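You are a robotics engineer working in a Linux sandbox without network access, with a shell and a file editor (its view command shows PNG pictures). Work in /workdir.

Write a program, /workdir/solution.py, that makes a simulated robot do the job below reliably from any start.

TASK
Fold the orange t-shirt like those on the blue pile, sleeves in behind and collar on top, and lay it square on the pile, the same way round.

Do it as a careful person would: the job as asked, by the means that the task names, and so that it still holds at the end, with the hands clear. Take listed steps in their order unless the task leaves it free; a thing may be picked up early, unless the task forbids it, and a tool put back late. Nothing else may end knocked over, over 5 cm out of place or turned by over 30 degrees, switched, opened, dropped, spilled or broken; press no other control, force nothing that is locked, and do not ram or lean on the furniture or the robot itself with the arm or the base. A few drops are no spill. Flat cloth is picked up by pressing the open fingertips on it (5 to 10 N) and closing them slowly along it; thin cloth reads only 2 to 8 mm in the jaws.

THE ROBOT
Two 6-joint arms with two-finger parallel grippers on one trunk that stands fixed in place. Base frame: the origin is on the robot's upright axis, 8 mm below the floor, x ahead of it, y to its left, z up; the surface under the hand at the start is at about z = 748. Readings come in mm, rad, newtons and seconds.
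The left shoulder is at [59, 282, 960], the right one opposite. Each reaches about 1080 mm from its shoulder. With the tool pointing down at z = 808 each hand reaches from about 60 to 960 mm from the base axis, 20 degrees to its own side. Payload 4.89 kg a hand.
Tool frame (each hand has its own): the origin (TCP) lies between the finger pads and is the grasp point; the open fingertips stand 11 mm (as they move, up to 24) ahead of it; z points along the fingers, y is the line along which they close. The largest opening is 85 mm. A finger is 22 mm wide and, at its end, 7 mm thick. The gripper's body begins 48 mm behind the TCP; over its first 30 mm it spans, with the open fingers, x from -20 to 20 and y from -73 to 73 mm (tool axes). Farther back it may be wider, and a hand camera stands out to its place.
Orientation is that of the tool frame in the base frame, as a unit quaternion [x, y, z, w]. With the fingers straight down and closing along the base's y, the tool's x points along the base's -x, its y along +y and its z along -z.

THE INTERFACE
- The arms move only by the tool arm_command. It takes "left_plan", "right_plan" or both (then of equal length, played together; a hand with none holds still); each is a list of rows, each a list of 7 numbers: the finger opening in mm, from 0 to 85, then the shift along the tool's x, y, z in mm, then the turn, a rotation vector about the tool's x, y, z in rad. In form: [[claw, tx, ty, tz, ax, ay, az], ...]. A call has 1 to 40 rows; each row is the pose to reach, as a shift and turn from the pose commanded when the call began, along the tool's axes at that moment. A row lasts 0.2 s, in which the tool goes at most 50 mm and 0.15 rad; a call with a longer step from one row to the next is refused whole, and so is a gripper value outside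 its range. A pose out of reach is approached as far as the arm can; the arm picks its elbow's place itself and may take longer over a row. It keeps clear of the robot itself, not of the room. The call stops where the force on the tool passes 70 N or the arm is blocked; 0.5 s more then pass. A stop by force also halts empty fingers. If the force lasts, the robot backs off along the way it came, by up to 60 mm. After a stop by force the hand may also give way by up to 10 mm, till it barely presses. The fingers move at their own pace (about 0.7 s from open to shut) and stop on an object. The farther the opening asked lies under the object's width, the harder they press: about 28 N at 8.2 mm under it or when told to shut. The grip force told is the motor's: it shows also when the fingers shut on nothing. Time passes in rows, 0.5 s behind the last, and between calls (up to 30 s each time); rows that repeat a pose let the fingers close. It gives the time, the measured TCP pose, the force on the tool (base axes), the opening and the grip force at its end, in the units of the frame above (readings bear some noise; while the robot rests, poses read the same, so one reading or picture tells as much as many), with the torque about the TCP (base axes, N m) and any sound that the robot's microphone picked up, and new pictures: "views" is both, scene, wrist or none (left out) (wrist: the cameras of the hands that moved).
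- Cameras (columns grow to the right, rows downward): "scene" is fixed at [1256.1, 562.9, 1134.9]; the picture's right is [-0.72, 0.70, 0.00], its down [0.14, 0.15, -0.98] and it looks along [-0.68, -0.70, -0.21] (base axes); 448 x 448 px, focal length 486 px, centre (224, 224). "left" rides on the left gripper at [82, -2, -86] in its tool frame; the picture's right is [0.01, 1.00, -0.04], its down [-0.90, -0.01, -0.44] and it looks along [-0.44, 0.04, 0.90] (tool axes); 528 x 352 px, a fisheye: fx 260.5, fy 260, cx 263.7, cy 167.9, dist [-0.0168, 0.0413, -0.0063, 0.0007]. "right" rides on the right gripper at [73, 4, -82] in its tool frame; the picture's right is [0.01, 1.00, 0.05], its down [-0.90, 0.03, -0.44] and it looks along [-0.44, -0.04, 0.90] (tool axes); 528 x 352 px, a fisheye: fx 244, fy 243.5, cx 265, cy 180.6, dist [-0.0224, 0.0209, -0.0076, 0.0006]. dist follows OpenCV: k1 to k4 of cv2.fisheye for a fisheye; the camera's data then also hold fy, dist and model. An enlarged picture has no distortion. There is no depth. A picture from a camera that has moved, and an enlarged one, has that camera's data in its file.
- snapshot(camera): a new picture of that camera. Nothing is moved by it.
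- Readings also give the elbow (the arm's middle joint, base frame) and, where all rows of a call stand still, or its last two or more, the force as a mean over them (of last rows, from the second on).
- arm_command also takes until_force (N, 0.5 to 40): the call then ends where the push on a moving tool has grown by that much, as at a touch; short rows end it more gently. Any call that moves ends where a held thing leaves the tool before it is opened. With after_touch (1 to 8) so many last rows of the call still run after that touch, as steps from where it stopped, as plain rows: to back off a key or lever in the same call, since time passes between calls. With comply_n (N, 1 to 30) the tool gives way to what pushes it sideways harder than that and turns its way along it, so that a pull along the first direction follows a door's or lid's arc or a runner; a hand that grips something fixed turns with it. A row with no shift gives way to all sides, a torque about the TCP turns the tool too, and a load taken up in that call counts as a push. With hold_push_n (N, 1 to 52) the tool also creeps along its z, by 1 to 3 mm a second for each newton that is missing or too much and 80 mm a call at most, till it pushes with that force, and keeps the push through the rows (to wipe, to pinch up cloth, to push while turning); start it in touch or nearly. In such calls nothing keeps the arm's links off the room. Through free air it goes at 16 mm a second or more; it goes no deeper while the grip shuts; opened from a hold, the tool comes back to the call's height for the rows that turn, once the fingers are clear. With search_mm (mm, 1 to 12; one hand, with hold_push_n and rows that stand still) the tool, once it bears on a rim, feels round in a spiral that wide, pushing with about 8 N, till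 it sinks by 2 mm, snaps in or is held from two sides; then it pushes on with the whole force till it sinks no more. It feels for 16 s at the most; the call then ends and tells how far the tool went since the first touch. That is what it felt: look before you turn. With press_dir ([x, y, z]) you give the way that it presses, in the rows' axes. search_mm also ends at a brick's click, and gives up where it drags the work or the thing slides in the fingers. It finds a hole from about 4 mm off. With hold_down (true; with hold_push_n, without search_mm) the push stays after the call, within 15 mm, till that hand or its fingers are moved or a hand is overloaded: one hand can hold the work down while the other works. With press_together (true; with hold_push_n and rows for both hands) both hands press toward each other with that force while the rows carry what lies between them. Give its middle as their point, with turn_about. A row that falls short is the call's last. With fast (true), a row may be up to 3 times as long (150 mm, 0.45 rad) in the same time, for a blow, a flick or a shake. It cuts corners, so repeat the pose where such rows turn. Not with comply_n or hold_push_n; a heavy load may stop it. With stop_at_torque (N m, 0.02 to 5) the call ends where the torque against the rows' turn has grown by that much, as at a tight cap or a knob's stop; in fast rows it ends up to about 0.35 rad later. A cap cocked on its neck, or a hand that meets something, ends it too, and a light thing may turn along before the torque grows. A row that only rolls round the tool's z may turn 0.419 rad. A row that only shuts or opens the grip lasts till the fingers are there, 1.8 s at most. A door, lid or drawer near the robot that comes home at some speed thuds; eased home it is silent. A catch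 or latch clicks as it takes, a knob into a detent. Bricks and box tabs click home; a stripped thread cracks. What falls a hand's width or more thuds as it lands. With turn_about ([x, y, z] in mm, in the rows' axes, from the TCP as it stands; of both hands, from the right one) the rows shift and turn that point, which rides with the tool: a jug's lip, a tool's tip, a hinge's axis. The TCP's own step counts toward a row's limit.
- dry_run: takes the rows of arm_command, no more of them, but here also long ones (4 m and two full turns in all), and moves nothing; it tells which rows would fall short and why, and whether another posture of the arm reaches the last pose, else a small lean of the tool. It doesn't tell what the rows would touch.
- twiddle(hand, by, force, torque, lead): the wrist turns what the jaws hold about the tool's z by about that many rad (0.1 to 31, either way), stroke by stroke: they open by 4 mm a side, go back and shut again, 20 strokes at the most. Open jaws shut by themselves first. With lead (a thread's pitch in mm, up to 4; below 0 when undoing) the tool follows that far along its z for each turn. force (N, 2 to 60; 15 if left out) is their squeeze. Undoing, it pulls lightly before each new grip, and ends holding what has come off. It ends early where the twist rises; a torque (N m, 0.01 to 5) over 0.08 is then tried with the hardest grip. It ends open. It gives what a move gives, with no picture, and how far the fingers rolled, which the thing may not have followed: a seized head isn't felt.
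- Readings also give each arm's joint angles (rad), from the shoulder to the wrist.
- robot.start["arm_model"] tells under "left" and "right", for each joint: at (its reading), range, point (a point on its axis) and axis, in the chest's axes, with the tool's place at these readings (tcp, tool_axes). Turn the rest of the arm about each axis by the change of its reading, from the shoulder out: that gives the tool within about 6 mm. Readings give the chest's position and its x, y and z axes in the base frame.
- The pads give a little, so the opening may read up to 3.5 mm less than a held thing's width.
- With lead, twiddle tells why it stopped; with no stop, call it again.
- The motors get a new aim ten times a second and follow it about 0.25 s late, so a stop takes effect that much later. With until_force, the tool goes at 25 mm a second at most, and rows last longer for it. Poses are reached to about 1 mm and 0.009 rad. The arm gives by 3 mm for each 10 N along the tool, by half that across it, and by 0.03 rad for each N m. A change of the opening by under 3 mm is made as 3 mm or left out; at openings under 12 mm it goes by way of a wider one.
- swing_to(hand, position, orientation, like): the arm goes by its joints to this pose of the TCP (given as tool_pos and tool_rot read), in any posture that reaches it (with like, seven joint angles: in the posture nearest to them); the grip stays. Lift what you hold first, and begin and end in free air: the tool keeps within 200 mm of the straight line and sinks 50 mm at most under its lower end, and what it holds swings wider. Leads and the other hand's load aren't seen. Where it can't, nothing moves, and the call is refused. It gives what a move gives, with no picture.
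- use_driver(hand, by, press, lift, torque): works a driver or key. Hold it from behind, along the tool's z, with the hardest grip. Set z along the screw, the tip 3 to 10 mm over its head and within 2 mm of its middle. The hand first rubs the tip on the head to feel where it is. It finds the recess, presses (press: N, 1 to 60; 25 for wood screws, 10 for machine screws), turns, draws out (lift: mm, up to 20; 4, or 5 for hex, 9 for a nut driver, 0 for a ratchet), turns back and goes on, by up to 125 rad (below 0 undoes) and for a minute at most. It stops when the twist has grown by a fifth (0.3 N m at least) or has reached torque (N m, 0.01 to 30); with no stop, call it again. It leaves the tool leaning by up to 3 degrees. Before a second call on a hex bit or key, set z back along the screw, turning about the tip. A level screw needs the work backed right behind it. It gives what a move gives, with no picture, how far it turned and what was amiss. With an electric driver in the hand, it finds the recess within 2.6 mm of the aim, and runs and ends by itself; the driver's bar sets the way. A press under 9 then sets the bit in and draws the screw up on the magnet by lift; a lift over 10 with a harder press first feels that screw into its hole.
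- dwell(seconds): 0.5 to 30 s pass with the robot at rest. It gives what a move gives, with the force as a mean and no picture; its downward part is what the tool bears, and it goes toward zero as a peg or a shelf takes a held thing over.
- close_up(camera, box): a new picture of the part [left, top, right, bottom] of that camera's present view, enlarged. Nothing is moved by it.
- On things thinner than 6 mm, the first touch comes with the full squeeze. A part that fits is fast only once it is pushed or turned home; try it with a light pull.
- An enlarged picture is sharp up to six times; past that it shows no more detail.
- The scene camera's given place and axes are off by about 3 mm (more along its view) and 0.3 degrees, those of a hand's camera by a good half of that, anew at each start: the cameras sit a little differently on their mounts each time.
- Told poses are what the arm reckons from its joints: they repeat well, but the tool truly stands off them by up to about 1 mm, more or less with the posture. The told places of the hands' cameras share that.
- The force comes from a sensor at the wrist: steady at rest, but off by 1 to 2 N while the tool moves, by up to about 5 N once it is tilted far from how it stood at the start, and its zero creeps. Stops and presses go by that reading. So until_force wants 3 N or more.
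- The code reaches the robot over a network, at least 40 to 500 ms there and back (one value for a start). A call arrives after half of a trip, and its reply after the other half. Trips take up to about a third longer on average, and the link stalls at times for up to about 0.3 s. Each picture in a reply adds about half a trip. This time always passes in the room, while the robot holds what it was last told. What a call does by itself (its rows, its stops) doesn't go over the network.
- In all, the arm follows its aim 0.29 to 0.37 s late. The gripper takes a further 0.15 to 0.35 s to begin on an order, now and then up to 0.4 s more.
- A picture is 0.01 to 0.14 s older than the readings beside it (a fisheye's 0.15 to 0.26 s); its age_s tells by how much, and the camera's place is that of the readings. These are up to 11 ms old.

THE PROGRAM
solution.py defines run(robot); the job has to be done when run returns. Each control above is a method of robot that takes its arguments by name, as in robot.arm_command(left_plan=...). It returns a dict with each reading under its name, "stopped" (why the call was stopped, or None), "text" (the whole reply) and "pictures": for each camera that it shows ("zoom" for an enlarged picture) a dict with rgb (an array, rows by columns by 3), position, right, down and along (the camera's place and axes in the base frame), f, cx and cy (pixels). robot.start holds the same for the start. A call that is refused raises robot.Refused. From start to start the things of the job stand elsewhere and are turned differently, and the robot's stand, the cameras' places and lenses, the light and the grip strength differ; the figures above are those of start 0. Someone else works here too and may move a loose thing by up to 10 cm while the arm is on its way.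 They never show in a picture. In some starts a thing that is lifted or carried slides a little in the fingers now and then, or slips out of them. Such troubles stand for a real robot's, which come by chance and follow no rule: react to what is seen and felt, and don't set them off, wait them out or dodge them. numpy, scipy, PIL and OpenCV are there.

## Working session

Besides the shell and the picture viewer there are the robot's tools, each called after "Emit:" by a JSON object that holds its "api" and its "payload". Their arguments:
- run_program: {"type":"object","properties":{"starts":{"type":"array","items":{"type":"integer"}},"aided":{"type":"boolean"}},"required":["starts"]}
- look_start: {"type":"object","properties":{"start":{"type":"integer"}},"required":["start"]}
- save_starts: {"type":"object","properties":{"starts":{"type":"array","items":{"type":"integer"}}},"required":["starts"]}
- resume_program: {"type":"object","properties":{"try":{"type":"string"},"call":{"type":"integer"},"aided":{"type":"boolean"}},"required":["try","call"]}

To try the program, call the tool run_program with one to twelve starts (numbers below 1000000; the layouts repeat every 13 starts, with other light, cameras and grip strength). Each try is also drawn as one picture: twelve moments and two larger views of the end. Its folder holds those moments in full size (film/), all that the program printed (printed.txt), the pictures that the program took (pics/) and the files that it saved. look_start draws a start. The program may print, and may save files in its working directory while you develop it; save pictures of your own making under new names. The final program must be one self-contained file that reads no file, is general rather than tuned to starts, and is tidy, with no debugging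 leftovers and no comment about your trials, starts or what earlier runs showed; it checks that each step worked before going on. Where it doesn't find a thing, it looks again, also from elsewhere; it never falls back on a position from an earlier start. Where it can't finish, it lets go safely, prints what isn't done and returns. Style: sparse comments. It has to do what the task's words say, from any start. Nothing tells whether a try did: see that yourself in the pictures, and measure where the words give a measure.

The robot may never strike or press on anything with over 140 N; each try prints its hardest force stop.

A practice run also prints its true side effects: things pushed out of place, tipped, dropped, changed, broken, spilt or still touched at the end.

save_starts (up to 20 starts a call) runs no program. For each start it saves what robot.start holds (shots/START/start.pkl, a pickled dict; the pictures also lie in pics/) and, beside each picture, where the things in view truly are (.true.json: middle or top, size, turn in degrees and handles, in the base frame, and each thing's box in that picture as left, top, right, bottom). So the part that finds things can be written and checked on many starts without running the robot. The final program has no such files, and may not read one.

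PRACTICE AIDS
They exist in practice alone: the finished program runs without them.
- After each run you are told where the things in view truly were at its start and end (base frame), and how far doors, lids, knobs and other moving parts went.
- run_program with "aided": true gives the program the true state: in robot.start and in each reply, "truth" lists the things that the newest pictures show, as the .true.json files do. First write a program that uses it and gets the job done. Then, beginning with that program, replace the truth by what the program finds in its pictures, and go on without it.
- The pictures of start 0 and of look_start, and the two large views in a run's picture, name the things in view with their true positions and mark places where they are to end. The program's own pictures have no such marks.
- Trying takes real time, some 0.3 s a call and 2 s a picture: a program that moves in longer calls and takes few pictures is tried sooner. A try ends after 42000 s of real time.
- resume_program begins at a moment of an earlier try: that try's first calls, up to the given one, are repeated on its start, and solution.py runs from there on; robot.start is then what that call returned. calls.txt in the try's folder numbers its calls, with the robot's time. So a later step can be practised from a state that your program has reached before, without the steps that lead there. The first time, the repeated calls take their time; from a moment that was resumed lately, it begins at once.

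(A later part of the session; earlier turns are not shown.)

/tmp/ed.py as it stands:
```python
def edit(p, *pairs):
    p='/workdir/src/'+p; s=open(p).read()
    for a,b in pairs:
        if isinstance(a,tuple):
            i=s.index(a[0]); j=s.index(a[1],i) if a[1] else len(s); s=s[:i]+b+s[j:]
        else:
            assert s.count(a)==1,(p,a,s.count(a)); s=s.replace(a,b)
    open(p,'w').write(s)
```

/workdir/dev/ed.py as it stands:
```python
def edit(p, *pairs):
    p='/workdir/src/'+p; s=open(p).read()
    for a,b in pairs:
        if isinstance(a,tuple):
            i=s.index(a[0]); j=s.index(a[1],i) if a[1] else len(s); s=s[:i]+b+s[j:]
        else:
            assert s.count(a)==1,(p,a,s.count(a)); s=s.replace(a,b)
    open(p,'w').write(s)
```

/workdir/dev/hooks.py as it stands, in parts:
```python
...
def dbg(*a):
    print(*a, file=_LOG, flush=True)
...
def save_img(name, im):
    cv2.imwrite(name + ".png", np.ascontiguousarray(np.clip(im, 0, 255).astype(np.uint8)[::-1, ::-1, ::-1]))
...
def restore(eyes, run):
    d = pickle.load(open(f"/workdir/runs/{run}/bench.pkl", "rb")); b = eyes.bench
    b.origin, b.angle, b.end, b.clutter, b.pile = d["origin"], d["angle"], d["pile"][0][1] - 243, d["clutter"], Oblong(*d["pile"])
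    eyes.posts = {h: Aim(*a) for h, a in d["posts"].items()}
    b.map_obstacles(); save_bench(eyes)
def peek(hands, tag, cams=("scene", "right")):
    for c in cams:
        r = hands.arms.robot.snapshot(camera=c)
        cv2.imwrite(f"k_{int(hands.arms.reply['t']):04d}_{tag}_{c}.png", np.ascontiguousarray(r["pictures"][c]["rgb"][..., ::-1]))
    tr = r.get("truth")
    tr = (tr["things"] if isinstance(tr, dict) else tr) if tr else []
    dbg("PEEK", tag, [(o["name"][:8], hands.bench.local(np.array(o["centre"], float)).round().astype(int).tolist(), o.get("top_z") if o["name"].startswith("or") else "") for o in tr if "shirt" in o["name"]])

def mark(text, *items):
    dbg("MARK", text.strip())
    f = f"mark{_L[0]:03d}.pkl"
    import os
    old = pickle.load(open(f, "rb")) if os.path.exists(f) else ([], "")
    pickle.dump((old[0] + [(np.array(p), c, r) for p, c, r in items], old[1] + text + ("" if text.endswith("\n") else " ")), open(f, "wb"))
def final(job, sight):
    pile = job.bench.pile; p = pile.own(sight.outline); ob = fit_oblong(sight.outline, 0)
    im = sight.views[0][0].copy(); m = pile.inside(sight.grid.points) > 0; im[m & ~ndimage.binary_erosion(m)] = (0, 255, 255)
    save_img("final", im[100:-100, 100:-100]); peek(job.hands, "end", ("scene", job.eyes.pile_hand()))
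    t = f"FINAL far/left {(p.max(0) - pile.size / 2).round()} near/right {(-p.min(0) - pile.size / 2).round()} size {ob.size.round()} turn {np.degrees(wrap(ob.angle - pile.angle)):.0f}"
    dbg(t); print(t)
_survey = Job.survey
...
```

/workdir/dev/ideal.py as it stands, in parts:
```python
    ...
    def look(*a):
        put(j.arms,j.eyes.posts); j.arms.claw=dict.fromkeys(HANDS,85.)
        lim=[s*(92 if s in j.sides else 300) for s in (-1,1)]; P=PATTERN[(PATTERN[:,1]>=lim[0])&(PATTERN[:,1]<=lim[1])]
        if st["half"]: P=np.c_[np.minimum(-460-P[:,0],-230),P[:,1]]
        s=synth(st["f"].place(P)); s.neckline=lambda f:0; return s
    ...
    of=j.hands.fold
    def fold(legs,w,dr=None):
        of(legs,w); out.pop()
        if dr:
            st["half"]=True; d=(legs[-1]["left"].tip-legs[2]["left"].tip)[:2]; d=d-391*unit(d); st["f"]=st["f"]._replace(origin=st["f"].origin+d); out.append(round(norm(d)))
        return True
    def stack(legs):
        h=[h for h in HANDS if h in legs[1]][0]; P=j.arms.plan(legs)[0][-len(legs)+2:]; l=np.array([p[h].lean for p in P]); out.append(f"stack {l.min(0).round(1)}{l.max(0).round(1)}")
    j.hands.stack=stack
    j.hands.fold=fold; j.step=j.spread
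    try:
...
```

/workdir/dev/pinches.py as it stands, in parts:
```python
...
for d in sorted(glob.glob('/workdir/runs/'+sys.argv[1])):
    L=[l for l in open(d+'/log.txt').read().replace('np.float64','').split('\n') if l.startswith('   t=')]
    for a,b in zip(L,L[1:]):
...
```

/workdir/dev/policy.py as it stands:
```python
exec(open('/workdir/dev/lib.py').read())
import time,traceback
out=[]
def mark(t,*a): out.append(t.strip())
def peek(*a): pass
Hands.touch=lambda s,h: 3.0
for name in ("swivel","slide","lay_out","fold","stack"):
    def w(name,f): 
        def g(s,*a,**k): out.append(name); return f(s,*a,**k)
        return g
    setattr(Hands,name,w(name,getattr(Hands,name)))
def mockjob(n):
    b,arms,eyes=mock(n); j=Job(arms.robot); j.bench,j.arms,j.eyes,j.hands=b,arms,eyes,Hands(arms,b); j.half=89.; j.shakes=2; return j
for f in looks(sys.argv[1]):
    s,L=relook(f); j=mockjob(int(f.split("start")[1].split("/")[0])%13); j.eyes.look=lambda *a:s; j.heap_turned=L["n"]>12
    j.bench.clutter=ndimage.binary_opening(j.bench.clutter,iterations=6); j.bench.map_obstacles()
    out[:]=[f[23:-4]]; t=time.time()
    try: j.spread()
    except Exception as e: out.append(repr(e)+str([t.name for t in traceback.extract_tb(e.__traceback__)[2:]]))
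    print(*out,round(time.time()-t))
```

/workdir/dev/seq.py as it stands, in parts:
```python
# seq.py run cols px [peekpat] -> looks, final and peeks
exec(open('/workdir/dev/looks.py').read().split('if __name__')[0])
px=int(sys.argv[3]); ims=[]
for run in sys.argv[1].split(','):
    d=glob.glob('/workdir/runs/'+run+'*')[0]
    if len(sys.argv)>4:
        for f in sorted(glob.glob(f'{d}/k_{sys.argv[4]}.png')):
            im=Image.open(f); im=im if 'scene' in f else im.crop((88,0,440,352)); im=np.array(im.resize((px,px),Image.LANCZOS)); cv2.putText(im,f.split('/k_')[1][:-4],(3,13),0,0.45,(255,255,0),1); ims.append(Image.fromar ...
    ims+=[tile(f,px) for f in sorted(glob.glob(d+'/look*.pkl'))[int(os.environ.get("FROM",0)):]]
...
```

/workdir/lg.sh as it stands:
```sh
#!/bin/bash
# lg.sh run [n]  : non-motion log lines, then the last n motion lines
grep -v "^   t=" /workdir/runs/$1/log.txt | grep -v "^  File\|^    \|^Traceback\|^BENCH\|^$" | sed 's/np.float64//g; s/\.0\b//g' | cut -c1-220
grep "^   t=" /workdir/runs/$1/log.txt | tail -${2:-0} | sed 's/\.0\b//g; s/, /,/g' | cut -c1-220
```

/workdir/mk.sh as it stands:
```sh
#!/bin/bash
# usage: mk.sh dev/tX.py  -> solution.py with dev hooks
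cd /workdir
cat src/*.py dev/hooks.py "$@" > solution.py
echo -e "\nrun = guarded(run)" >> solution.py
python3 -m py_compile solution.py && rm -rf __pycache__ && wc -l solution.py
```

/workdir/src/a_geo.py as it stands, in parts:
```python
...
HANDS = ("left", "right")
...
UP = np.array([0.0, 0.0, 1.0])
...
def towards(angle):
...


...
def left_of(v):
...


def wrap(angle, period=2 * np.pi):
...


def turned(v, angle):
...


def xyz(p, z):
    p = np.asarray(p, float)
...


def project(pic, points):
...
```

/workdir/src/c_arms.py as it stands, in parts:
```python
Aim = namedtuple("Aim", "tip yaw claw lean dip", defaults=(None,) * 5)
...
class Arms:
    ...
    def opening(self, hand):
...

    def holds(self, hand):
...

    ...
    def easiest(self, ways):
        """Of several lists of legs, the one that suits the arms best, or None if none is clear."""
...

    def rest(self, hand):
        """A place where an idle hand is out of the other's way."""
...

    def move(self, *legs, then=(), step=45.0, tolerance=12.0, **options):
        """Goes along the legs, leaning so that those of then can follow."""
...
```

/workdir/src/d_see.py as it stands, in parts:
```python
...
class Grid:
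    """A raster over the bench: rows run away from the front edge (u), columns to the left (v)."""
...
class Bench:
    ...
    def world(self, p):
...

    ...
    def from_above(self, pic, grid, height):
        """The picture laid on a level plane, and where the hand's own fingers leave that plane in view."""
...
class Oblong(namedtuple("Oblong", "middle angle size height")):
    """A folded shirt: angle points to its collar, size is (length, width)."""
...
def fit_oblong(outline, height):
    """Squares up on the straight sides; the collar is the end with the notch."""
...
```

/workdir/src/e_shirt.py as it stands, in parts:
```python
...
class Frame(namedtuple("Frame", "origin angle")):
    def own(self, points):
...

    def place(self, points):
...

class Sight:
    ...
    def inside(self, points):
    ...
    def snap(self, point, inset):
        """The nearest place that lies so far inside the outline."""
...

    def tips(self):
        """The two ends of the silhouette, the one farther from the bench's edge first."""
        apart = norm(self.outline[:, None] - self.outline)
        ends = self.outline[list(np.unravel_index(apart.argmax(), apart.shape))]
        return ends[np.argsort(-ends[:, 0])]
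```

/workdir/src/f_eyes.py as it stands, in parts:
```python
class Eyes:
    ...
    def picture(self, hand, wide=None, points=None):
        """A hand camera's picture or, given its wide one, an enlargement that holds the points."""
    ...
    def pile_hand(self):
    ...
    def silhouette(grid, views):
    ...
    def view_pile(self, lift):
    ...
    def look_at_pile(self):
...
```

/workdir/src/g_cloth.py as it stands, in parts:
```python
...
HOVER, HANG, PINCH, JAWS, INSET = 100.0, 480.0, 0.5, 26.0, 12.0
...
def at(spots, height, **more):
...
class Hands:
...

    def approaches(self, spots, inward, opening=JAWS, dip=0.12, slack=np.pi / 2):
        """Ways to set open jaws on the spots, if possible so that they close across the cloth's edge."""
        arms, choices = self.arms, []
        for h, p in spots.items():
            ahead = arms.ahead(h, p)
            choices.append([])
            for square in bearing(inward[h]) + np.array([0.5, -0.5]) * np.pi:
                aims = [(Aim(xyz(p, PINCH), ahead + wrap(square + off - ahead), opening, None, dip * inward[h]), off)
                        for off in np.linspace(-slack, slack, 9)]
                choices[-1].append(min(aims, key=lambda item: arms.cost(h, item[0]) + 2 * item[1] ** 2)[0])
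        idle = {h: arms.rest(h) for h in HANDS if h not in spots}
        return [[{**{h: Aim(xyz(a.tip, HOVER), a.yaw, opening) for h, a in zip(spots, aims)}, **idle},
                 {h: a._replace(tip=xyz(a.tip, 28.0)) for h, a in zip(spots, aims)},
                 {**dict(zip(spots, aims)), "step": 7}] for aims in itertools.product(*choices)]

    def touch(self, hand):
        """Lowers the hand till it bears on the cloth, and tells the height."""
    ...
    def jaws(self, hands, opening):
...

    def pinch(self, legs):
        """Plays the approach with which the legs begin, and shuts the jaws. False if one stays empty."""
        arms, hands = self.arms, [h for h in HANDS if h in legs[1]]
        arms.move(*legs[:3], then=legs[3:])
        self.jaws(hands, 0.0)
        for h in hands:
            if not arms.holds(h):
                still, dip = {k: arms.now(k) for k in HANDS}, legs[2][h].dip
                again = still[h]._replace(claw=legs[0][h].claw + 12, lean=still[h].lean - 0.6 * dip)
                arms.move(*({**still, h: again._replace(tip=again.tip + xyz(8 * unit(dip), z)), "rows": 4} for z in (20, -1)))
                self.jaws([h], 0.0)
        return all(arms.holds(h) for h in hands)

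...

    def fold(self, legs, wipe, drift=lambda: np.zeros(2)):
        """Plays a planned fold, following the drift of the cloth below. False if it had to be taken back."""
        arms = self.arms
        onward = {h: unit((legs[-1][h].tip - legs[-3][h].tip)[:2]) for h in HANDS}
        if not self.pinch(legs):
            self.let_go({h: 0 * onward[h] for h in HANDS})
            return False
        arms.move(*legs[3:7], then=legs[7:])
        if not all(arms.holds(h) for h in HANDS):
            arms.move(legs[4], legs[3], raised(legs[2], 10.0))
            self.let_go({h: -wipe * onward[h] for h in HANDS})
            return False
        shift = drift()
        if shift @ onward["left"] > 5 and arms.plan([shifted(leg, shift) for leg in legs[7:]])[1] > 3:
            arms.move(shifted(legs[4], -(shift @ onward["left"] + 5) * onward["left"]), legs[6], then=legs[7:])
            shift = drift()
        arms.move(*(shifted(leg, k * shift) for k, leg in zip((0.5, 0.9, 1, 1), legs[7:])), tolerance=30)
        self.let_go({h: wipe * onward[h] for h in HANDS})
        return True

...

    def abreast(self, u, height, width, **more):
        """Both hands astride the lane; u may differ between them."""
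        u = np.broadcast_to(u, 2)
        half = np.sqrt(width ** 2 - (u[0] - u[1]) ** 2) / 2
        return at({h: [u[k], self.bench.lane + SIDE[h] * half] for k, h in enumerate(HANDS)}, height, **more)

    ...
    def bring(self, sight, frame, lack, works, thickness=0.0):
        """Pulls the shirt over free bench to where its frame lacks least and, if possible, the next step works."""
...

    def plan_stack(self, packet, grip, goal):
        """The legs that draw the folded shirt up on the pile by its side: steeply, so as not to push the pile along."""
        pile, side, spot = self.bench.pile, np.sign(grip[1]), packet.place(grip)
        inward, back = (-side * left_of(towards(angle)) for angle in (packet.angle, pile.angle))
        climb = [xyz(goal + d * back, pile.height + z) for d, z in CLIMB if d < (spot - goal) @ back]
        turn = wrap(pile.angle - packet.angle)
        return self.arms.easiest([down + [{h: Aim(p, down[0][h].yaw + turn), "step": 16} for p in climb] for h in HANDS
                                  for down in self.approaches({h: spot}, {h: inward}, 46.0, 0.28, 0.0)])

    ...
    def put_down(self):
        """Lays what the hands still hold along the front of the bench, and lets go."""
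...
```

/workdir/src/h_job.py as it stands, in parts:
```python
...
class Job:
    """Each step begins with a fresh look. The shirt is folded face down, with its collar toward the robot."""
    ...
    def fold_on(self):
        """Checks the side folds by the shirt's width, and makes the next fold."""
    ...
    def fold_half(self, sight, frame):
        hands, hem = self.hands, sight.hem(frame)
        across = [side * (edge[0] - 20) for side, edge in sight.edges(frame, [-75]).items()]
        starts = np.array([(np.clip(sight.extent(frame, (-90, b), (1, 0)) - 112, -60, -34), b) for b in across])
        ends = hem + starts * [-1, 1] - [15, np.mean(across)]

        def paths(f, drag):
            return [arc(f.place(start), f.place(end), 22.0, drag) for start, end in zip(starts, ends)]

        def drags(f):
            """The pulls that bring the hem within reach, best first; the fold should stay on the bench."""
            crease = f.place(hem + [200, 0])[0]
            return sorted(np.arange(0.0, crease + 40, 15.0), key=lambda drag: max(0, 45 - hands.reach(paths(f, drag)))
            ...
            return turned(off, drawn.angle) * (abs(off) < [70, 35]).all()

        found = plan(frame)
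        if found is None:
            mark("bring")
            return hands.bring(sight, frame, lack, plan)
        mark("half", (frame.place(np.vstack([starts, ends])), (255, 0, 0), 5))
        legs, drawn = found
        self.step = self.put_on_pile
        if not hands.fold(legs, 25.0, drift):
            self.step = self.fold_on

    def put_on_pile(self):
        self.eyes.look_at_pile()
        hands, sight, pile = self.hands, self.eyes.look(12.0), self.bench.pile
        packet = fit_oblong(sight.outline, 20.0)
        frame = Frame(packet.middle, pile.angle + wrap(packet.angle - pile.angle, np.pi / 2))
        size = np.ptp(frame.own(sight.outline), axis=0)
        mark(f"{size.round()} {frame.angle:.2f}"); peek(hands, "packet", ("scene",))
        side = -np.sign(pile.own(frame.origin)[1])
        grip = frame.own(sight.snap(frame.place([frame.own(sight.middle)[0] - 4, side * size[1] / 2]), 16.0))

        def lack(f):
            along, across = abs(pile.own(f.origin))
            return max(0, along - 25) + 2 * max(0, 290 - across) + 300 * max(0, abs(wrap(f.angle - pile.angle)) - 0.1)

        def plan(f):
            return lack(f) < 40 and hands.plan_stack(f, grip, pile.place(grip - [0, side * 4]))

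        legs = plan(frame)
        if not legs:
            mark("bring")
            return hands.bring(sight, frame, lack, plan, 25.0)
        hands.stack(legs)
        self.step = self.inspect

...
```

View /workdir/pics/m.png

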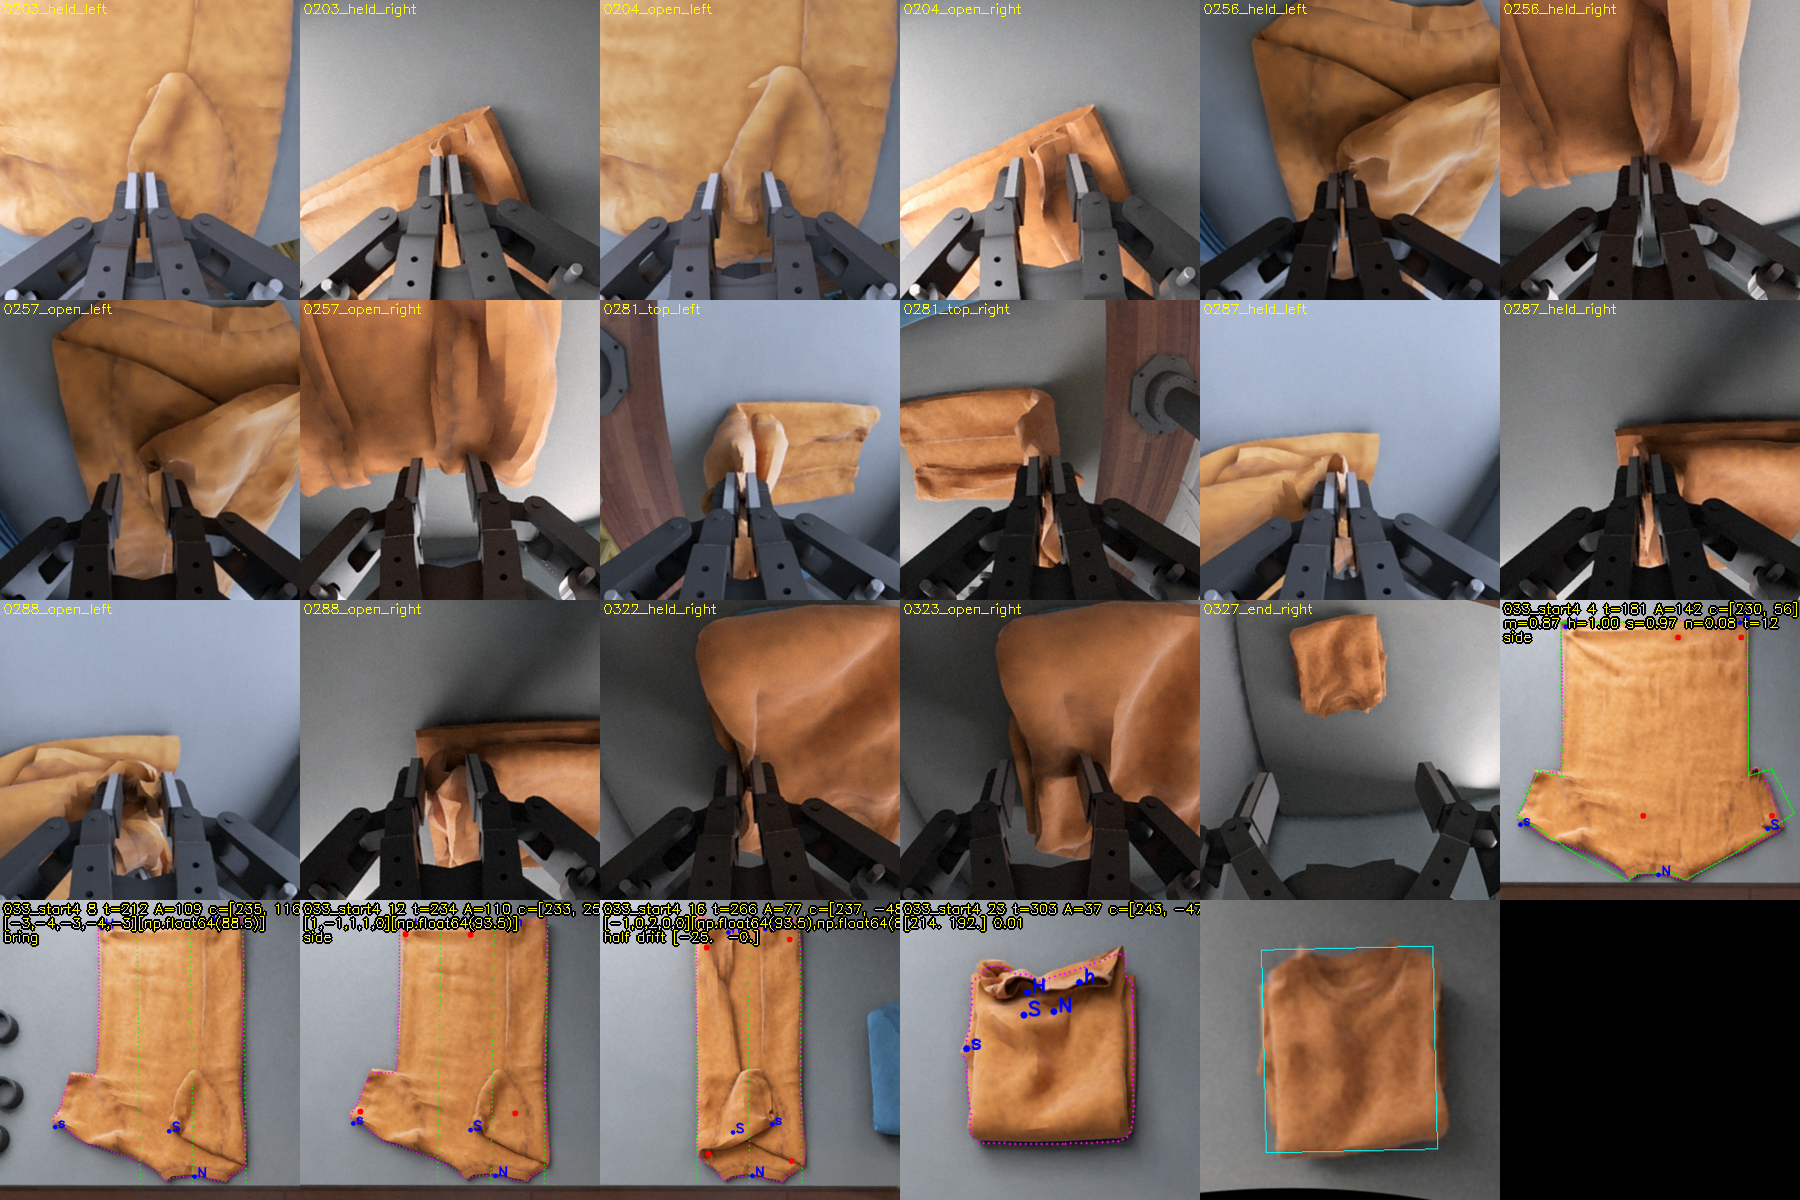

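```bash
cd /workdir/dev && python3 - <<'E'
from ed import edit
edit('h_job.py',("side * (edge[0] - 20)","side * (edge[0] - 16)"),("(1, 0)) - 112, -60, -34)","(1, 0)) - 103, -55, -28)"),
("hands.fold(legs, 25.0, drift)","hands.fold(legs, 28.0, drift, 2.8)"),("- [15, np.mean(across)]","- [12, np.mean(across)]"))
edit('g_cloth.py',("def pinch(self, legs):\n        \"\"\"Plays the approach with which the legs begin, and shuts the jaws. False if one stays empty.\"\"\"",
"def pinch(self, legs, least=0.6):\n        \"\"\"Plays the approach with which the legs begin and shuts the jaws, anew if they hold too little.\"\"\""),
("""            if not arms.holds(h):
                still,""","""            if arms.opening(h) <= least:
                still,"""),
("drift=lambda: np.zeros(2)):","drift=lambda: np.zeros(2), least=0.6):"),("if not self.pinch(legs):","if not self.pinch(legs, least):"))
E
cd ..; cat > dev/t10.py <<'E'

def run(robot):
    job = Job(robot); restore(job.eyes, "032_start4"); job.half = job.bench.pile.size[1] / 2 - 2
    job.sides = [1, -1]; job.fold_on()
    s = job.eyes.look(12.0); arms, hands = job.arms, job.hands
    def side(tag):
        p = s.middle + [-230, -110]
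        arms.move({"right": Aim(xyz(p, 170.0), 0.45 - np.pi, 85.0, 0.5 * towards(0.45)), "left": arms.rest("left")}, tolerance=40) if 0 else None
        r = robot.snapshot(camera="scene")["pictures"]["scene"]; c = project(r, job.bench.world(xyz(s.middle, 15.0)))
        c = np.clip(c, 100, 348); z = robot.close_up(camera="scene", box=[int(x) for x in (*(c - 100), *(c + 100))])
        cv2.imwrite(f"k_{tag}_scene.png", np.ascontiguousarray(z["pictures"]["zoom"]["rgb"][..., ::-1]))
    side("a")
    f = Frame(s.middle, 0.0); P = f.own(s.outline); lo, hi = P.min(0), P.max(0)
    arms.move({"left": arms.rest("left"), "right": Aim(xyz(s.middle, 120.0), 0.0, 45.0)})
    for a, b in ((lo[0] + 18, -50), (lo[0] + 18, 50), (0, 0), (hi[0] - 35, 50), (hi[0] - 35, -50)):
        p = f.place([a, b])
        arms.move(at({"right": p}, 65.0), at({"right": p}, 28.0))
        dbg("PAT", a, b, hands.touch("right"))
        arms.move(at({"right": p}, 65.0))
    job.eyes.look(12.0); side("b")
E
./mk.sh dev/t10.py
```

```text
1459 solution.py
```

Emit:
{"api": "resume_program", "payload": {"try": "033_start4", "call": 113, "aided": true}}

```text
start 4: the program ran to its end; ended at 339 s after 49 calls; force stops 0; side effects: none; picture: runs/034_start4/film.png
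truly, at the start (base frame, mm): orange t-shirt middle [850.0, -173.0, 771.0], its own corners (two of the hem, then the upper outer ends) [[869.0, -177.0, 747.0], [829.0, -124.0, 747.0], [803.0, -90.0, 751.0], [924.0, -239.0, 746.0]], the middle of its top edge [838.0, -58.0, 747.0], 24% lying open; shade ring middle [703.0, 231.0, 754.0], turned 40.0 degrees; shade ring middle [776.0, 200.0, 754.0], turned -41.0 degrees; folded blue t-shirt middle [742.0, -498.0, 777.0], turned -95.0 degrees; folded blue t-shirt middle [752.0, -506.0, 755.0], turned -97.0 degrees; enamel shade middle [780.0, 347.0, 758.0], turned 40.0 degrees; shade ring middle [888.0, 196.0, 754.0], turned -14.0 degrees
truly, at the end (base frame, mm): orange t-shirt middle [810.0, -211.0, 758.0], its own corners (two of the hem, then the upper outer ends) [[885.0, -192.0, 762.0], [890.0, -254.0, 751.0], [843.0, -168.0, 760.0], [852.0, -212.0, 750.0]], the middle of its top edge [928.0, -221.0, 747.0], 29% lying open
```

```bash
cd /workdir; ./lg.sh 034_start4 | grep -v PEEK | cut -c1-150; grep -A4 "MARK half" runs/034_start4/log.txt | grep -o " o=[0-9.]*" | tr '\n' ' '; python3 dev/seq.py 034 5 350 '[ab]_*' && echo ok
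```

```text
LOOK 4 area 76715 open 0.51 top 34 lane 46 [[437, -12, 16], [443, -75, 11], [95, -20, 15], [110, -87, 24], [21, -53, 1]]
MARK [-1,0,2,1,0][(93.5),(89.5)]
MARK half
MARK drift [-24.  -4.]
LOOK 10 area 39153 open 0.27 top 50 lane 44 [[306, -16, 14], [317, -74, 6], [262, 4, 16], [275, -36, 4], [338, -49, 20]]
PAT -88.65190676221087 -50 7.5979475874548825
PAT -88.65190676221087 50 7.385992279214406
PAT 0 0 9.019445645749556
PAT 90.54734998181317 50 1.9068407022572273
PAT 90.54734998181317 -50 3.70821214819307
LOOK 14 area 40780 open 0.29 top 35 lane 48 [[306, -14, 16], [317, -75, 5], [261, 5, 14], [275, -37, 4], [351, -39, 1]]
 o=45.9  o=45.9  o=7.1  o=4.4  o=6.1  o=4.1 ok
```

View /workdir/pics/m.png

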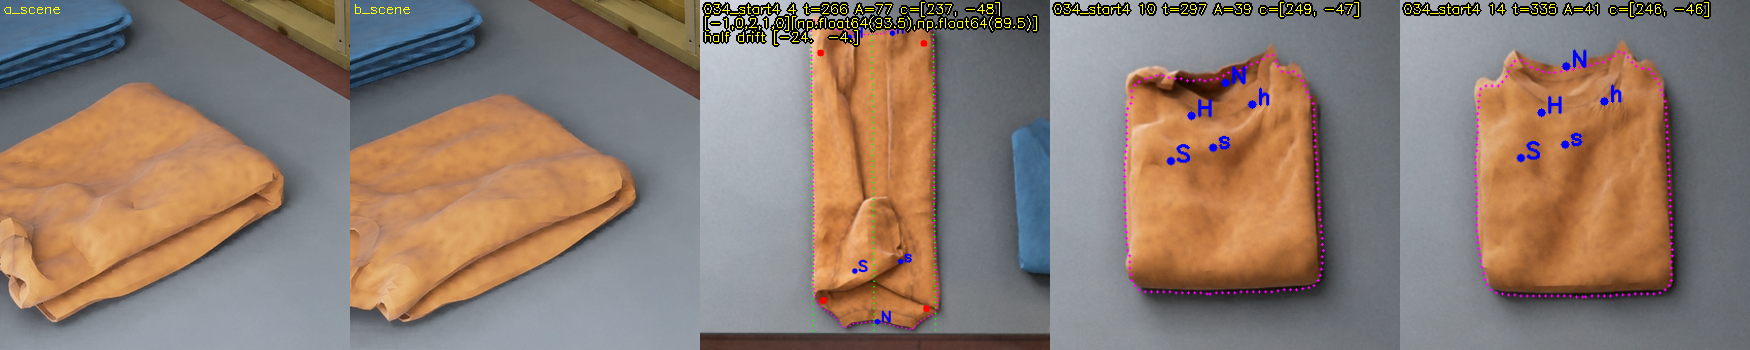

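```bash
cd /workdir/dev
python3 - <<'E'
from ed import edit
edit('g_cloth.py',
("    def abreast(",'''    def pat(self, frame, spots, floor=0.0):
        """Presses the cloth flat with open fingertips at the spots (along, across, height) of the frame."""
        arms = self.arms
        tips = [xyz(frame.place(spot[:2]), floor + spot[2]) for spot in spots]
        ways = [down[:1] + [{h: Aim(tip + z * UP), "step": step} for tip in tips for z, step in ((50, 45), (0, 12), (50, 30))]
                + [{h: Aim(tips[-1] + HOVER * UP)}] for h in HANDS
                for down in self.approaches({h: tips[0][:2]}, {h: left_of(towards(frame.angle))}, 45.0, 0.0, height=floor + 8)]
        legs = arms.easiest(ways)
        if legs:
            arms.move(*legs)

    def abreast('''),
("dip=0.12, slack=np.pi / 2):","dip=0.12, slack=np.pi / 2, height=PINCH):"),
("aims = [(Aim(xyz(p, PINCH), ahead","aims = [(Aim(xyz(p, height), ahead"),
("{h: Aim(xyz(a.tip, HOVER), a.yaw, opening)","{h: Aim(a.tip + HOVER * UP, a.yaw, opening)"),
("def plan_stack(self, packet, grip, goal):","def plan_stack(self, packet, grip, inset, goal):"),
("{h: inward}, 46.0, 0.28, 0.0)","{h: inward}, 2 * inset + 14, 0.28, 0.0)"))
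edit('h_job.py',(("    def put_on_pile",None),'''    def press(self):
        """Checks the folded shirt's shape, and presses its creases."""
        sight, pile = self.eyes.look(12.0), self.bench.pile
        packet = sight.oblong(pile.angle)
        mark(f"{packet.size.round()} {packet.angle:.2f} {sight.area / packet.size.prod():.2f}")
        if (abs(packet.size - pile.size) > 45).any():
            self.step = self.spread
            return
        crease = 20 - packet.size[0] / 2
        self.step = self.put_on_pile
        self.hands.pat(packet, [(crease, -48, 8), (crease, 48, 8), (20, 35, 11), (20, -35, 11)])

    def put_on_pile(self):
        self.eyes.look_at_pile()
        hands, sight, pile = self.hands, self.eyes.look(12.0), self.bench.pile
        packet = sight.oblong(pile.angle)
        frame, excess = Frame(packet.middle, packet.angle), packet.size - pile.size
        mark(f"{packet.size.round()} {frame.angle:.2f}"); peek(hands, "packet", ("scene",))
        side, inset = -np.sign(pile.own(frame.origin)[1]), np.clip(10 + excess[1] / 2, 16, 28)
        grip = frame.own(sight.snap(frame.place([frame.own(sight.middle)[0] - 4, side * packet.size[1] / 2]), inset))
        goal = pile.place(grip + [min(0, excess[0] / 2 - 4), -side * 6])

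        def lack(f):
            along, across = abs(pile.own(f.origin))
            return max(0, along - 25) + 2 * max(0, 290 - across) + 300 * max(0, abs(wrap(f.angle - pile.angle)) - 0.1)

        def plan(f):
            return lack(f) < 40 and hands.plan_stack(f, grip, inset, goal)

        legs = plan(frame)
        if not legs:
            mark("bring")
            return hands.bring(sight, frame, lack, plan, 25.0)
        hands.stack(legs)
        self.step = self.inspect
        self.inspect(); self.step = self.inspect
        length, width = pile.size / 2
        hands.pat(pile, [(grip[0], side * (width - 48), 12), (length - 38, side * 42, 8), (length - 38, -side * 42, 8)], pile.height)

    def inspect(self):
        grid, rgb, seen = self.eyes.view_pile(15.0)
        sight = self.eyes.silhouette(grid, [(rgb, seen)])
        final(self, sight)
        self.step = None


def run(robot):
    job, setbacks = Job(robot), 0
    for _ in range(40):
        try:
            job.step()
        except (Setback, robot.Refused) as trouble:
            print(f"Setback: {trouble}")
            setbacks += 1
            job.hands.put_down()
        if job.step is None or setbacks > 3 or job.arms.reply["t"] > 560:
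            break
'''),("""        self.step = self.put_on_pile
        if not hands.fold""","""        self.step = self.press
        if not hands.fold"""))
edit('e_shirt.py',("    def tips(self):",'''    def oblong(self, angle):
        """The rectangle round the folded shirt, whose collar points about along the angle."""
        angle += wrap(fit_oblong(self.outline, 0.0).angle - angle, np.pi / 2)
        p = turned(self.outline, -angle)
        return Oblong(turned((p.max(0) + p.min(0)) / 2, angle), angle, np.ptp(p, axis=0), 0.0)

    def tips(self):'''))
s=open('hooks.py').read()
s=s.replace('''save_img("final", im[100:-100, 100:-100]); peek(job.hands, "end", ("scene", job.eyes.pile_hand()))''','''import os; first = not os.path.exists("final0.png")
    h = job.eyes.pile_hand(); g = Grid(pile.middle - 160, pile.middle + 160, 0.8); z = job.eyes.picture(h, job.eyes.picture(h), xyz(g.points[::399, ::399].reshape(-1, 2), pile.height))
    im = job.bench.from_above(z, g, pile.height + 15)[0]; m = pile.inside(g.points) > 0; im[m & ~ndimage.binary_erosion(m)] = (0, 255, 255); tr = getattr(job.eyes, "truth", None)
    save_img("final0" if first else "final", im); peek(job.hands, "end", ("scene",))''')
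s=s.replace('''    dbg(t); print(t)''','''    t += f" top {tr['top_z'] - job.bench.origin[2] - pile.height:.0f}" if tr else ""
    dbg(t); first or print(t)''')
open('hooks.py','w').write(s)
E
cd ..; sed -i 's/"lay_out","fold","stack"/"lay_out","fold","stack","pat"/' dev/policy.py; sed -i 's/j.step=j.spread$/j.step=j.spread; j.inspect=lambda:None; ez=j.arms.easiest; j.arms.easiest=lambda w:(lambda r:(r is None and sys._getframe(2).f_code.co_name=="pat" and out.append("NO"),r)[1])(ez(w))/' dev/ideal.py; timeout 560 python3 dev/ideal.py 2>&1 | sed 's/np.float64//g; s/^\([0-9]*\) .*half/\1/' | cut -c1-200; ./mk.sh
```

```text
0'] 5
1'] 3
2'] 2
3'] 3
4'] 3
5'] 3
6'] 2
7'] 3
8'] 3
9'] 3
10'] 3
11'] 2
12'] 6
1475 solution.py
```

```bash
cd /workdir && sed -i 's/def fold(legs,w,dr=None):/def fold(legs,w,dr=None,least=0):/' dev/ideal.py; timeout 560 python3 dev/ideal.py 2>&1 | sed 's/np.float64//g; s/^\([0-9]*\) .* half/\1/' | cut -c1-200
```

```text
0 296 pat 1h[-192.   -9.]0 stack [-0.  0.][0.  0.3] pat 8
1 281 pat 1h[-200.  -30.]0 stack [-0.  -0.2][0.2 0.3] pat 5
2 221 pat stack [ 0.1 -0.1][0.3 0.3] pat 4
3 176 pat stack [-0.  0.][0.  0.2] pat 5
4 176 pat 1h[-173.  -34.]0 stack [-0.  0.][0.  0.2] pat 5
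5 176 pat stack [-0.  0.][0.  0.2] pat 5
6 176 pat stack [ 0. -0.][0.1 0.3] pat 3
7 176 pat stack [0. 0.][0. 0.] pat 4
8 176 pat stack [0. 0.][0. 0.] pat 4
9 221 pat 1h[-156.  -41.]0 stack [ 0.  -0.2][0.2 0. ] pat 5
10 251 pat 1h[-146.  -14.]0 stack [-0.  0.][0.  0.2] pat 5
11 176 pat stack [-0.  0.][0.  0.3] pat 3
12 191 pat stack [-0.  0.][0.  0.2] pat 7
```

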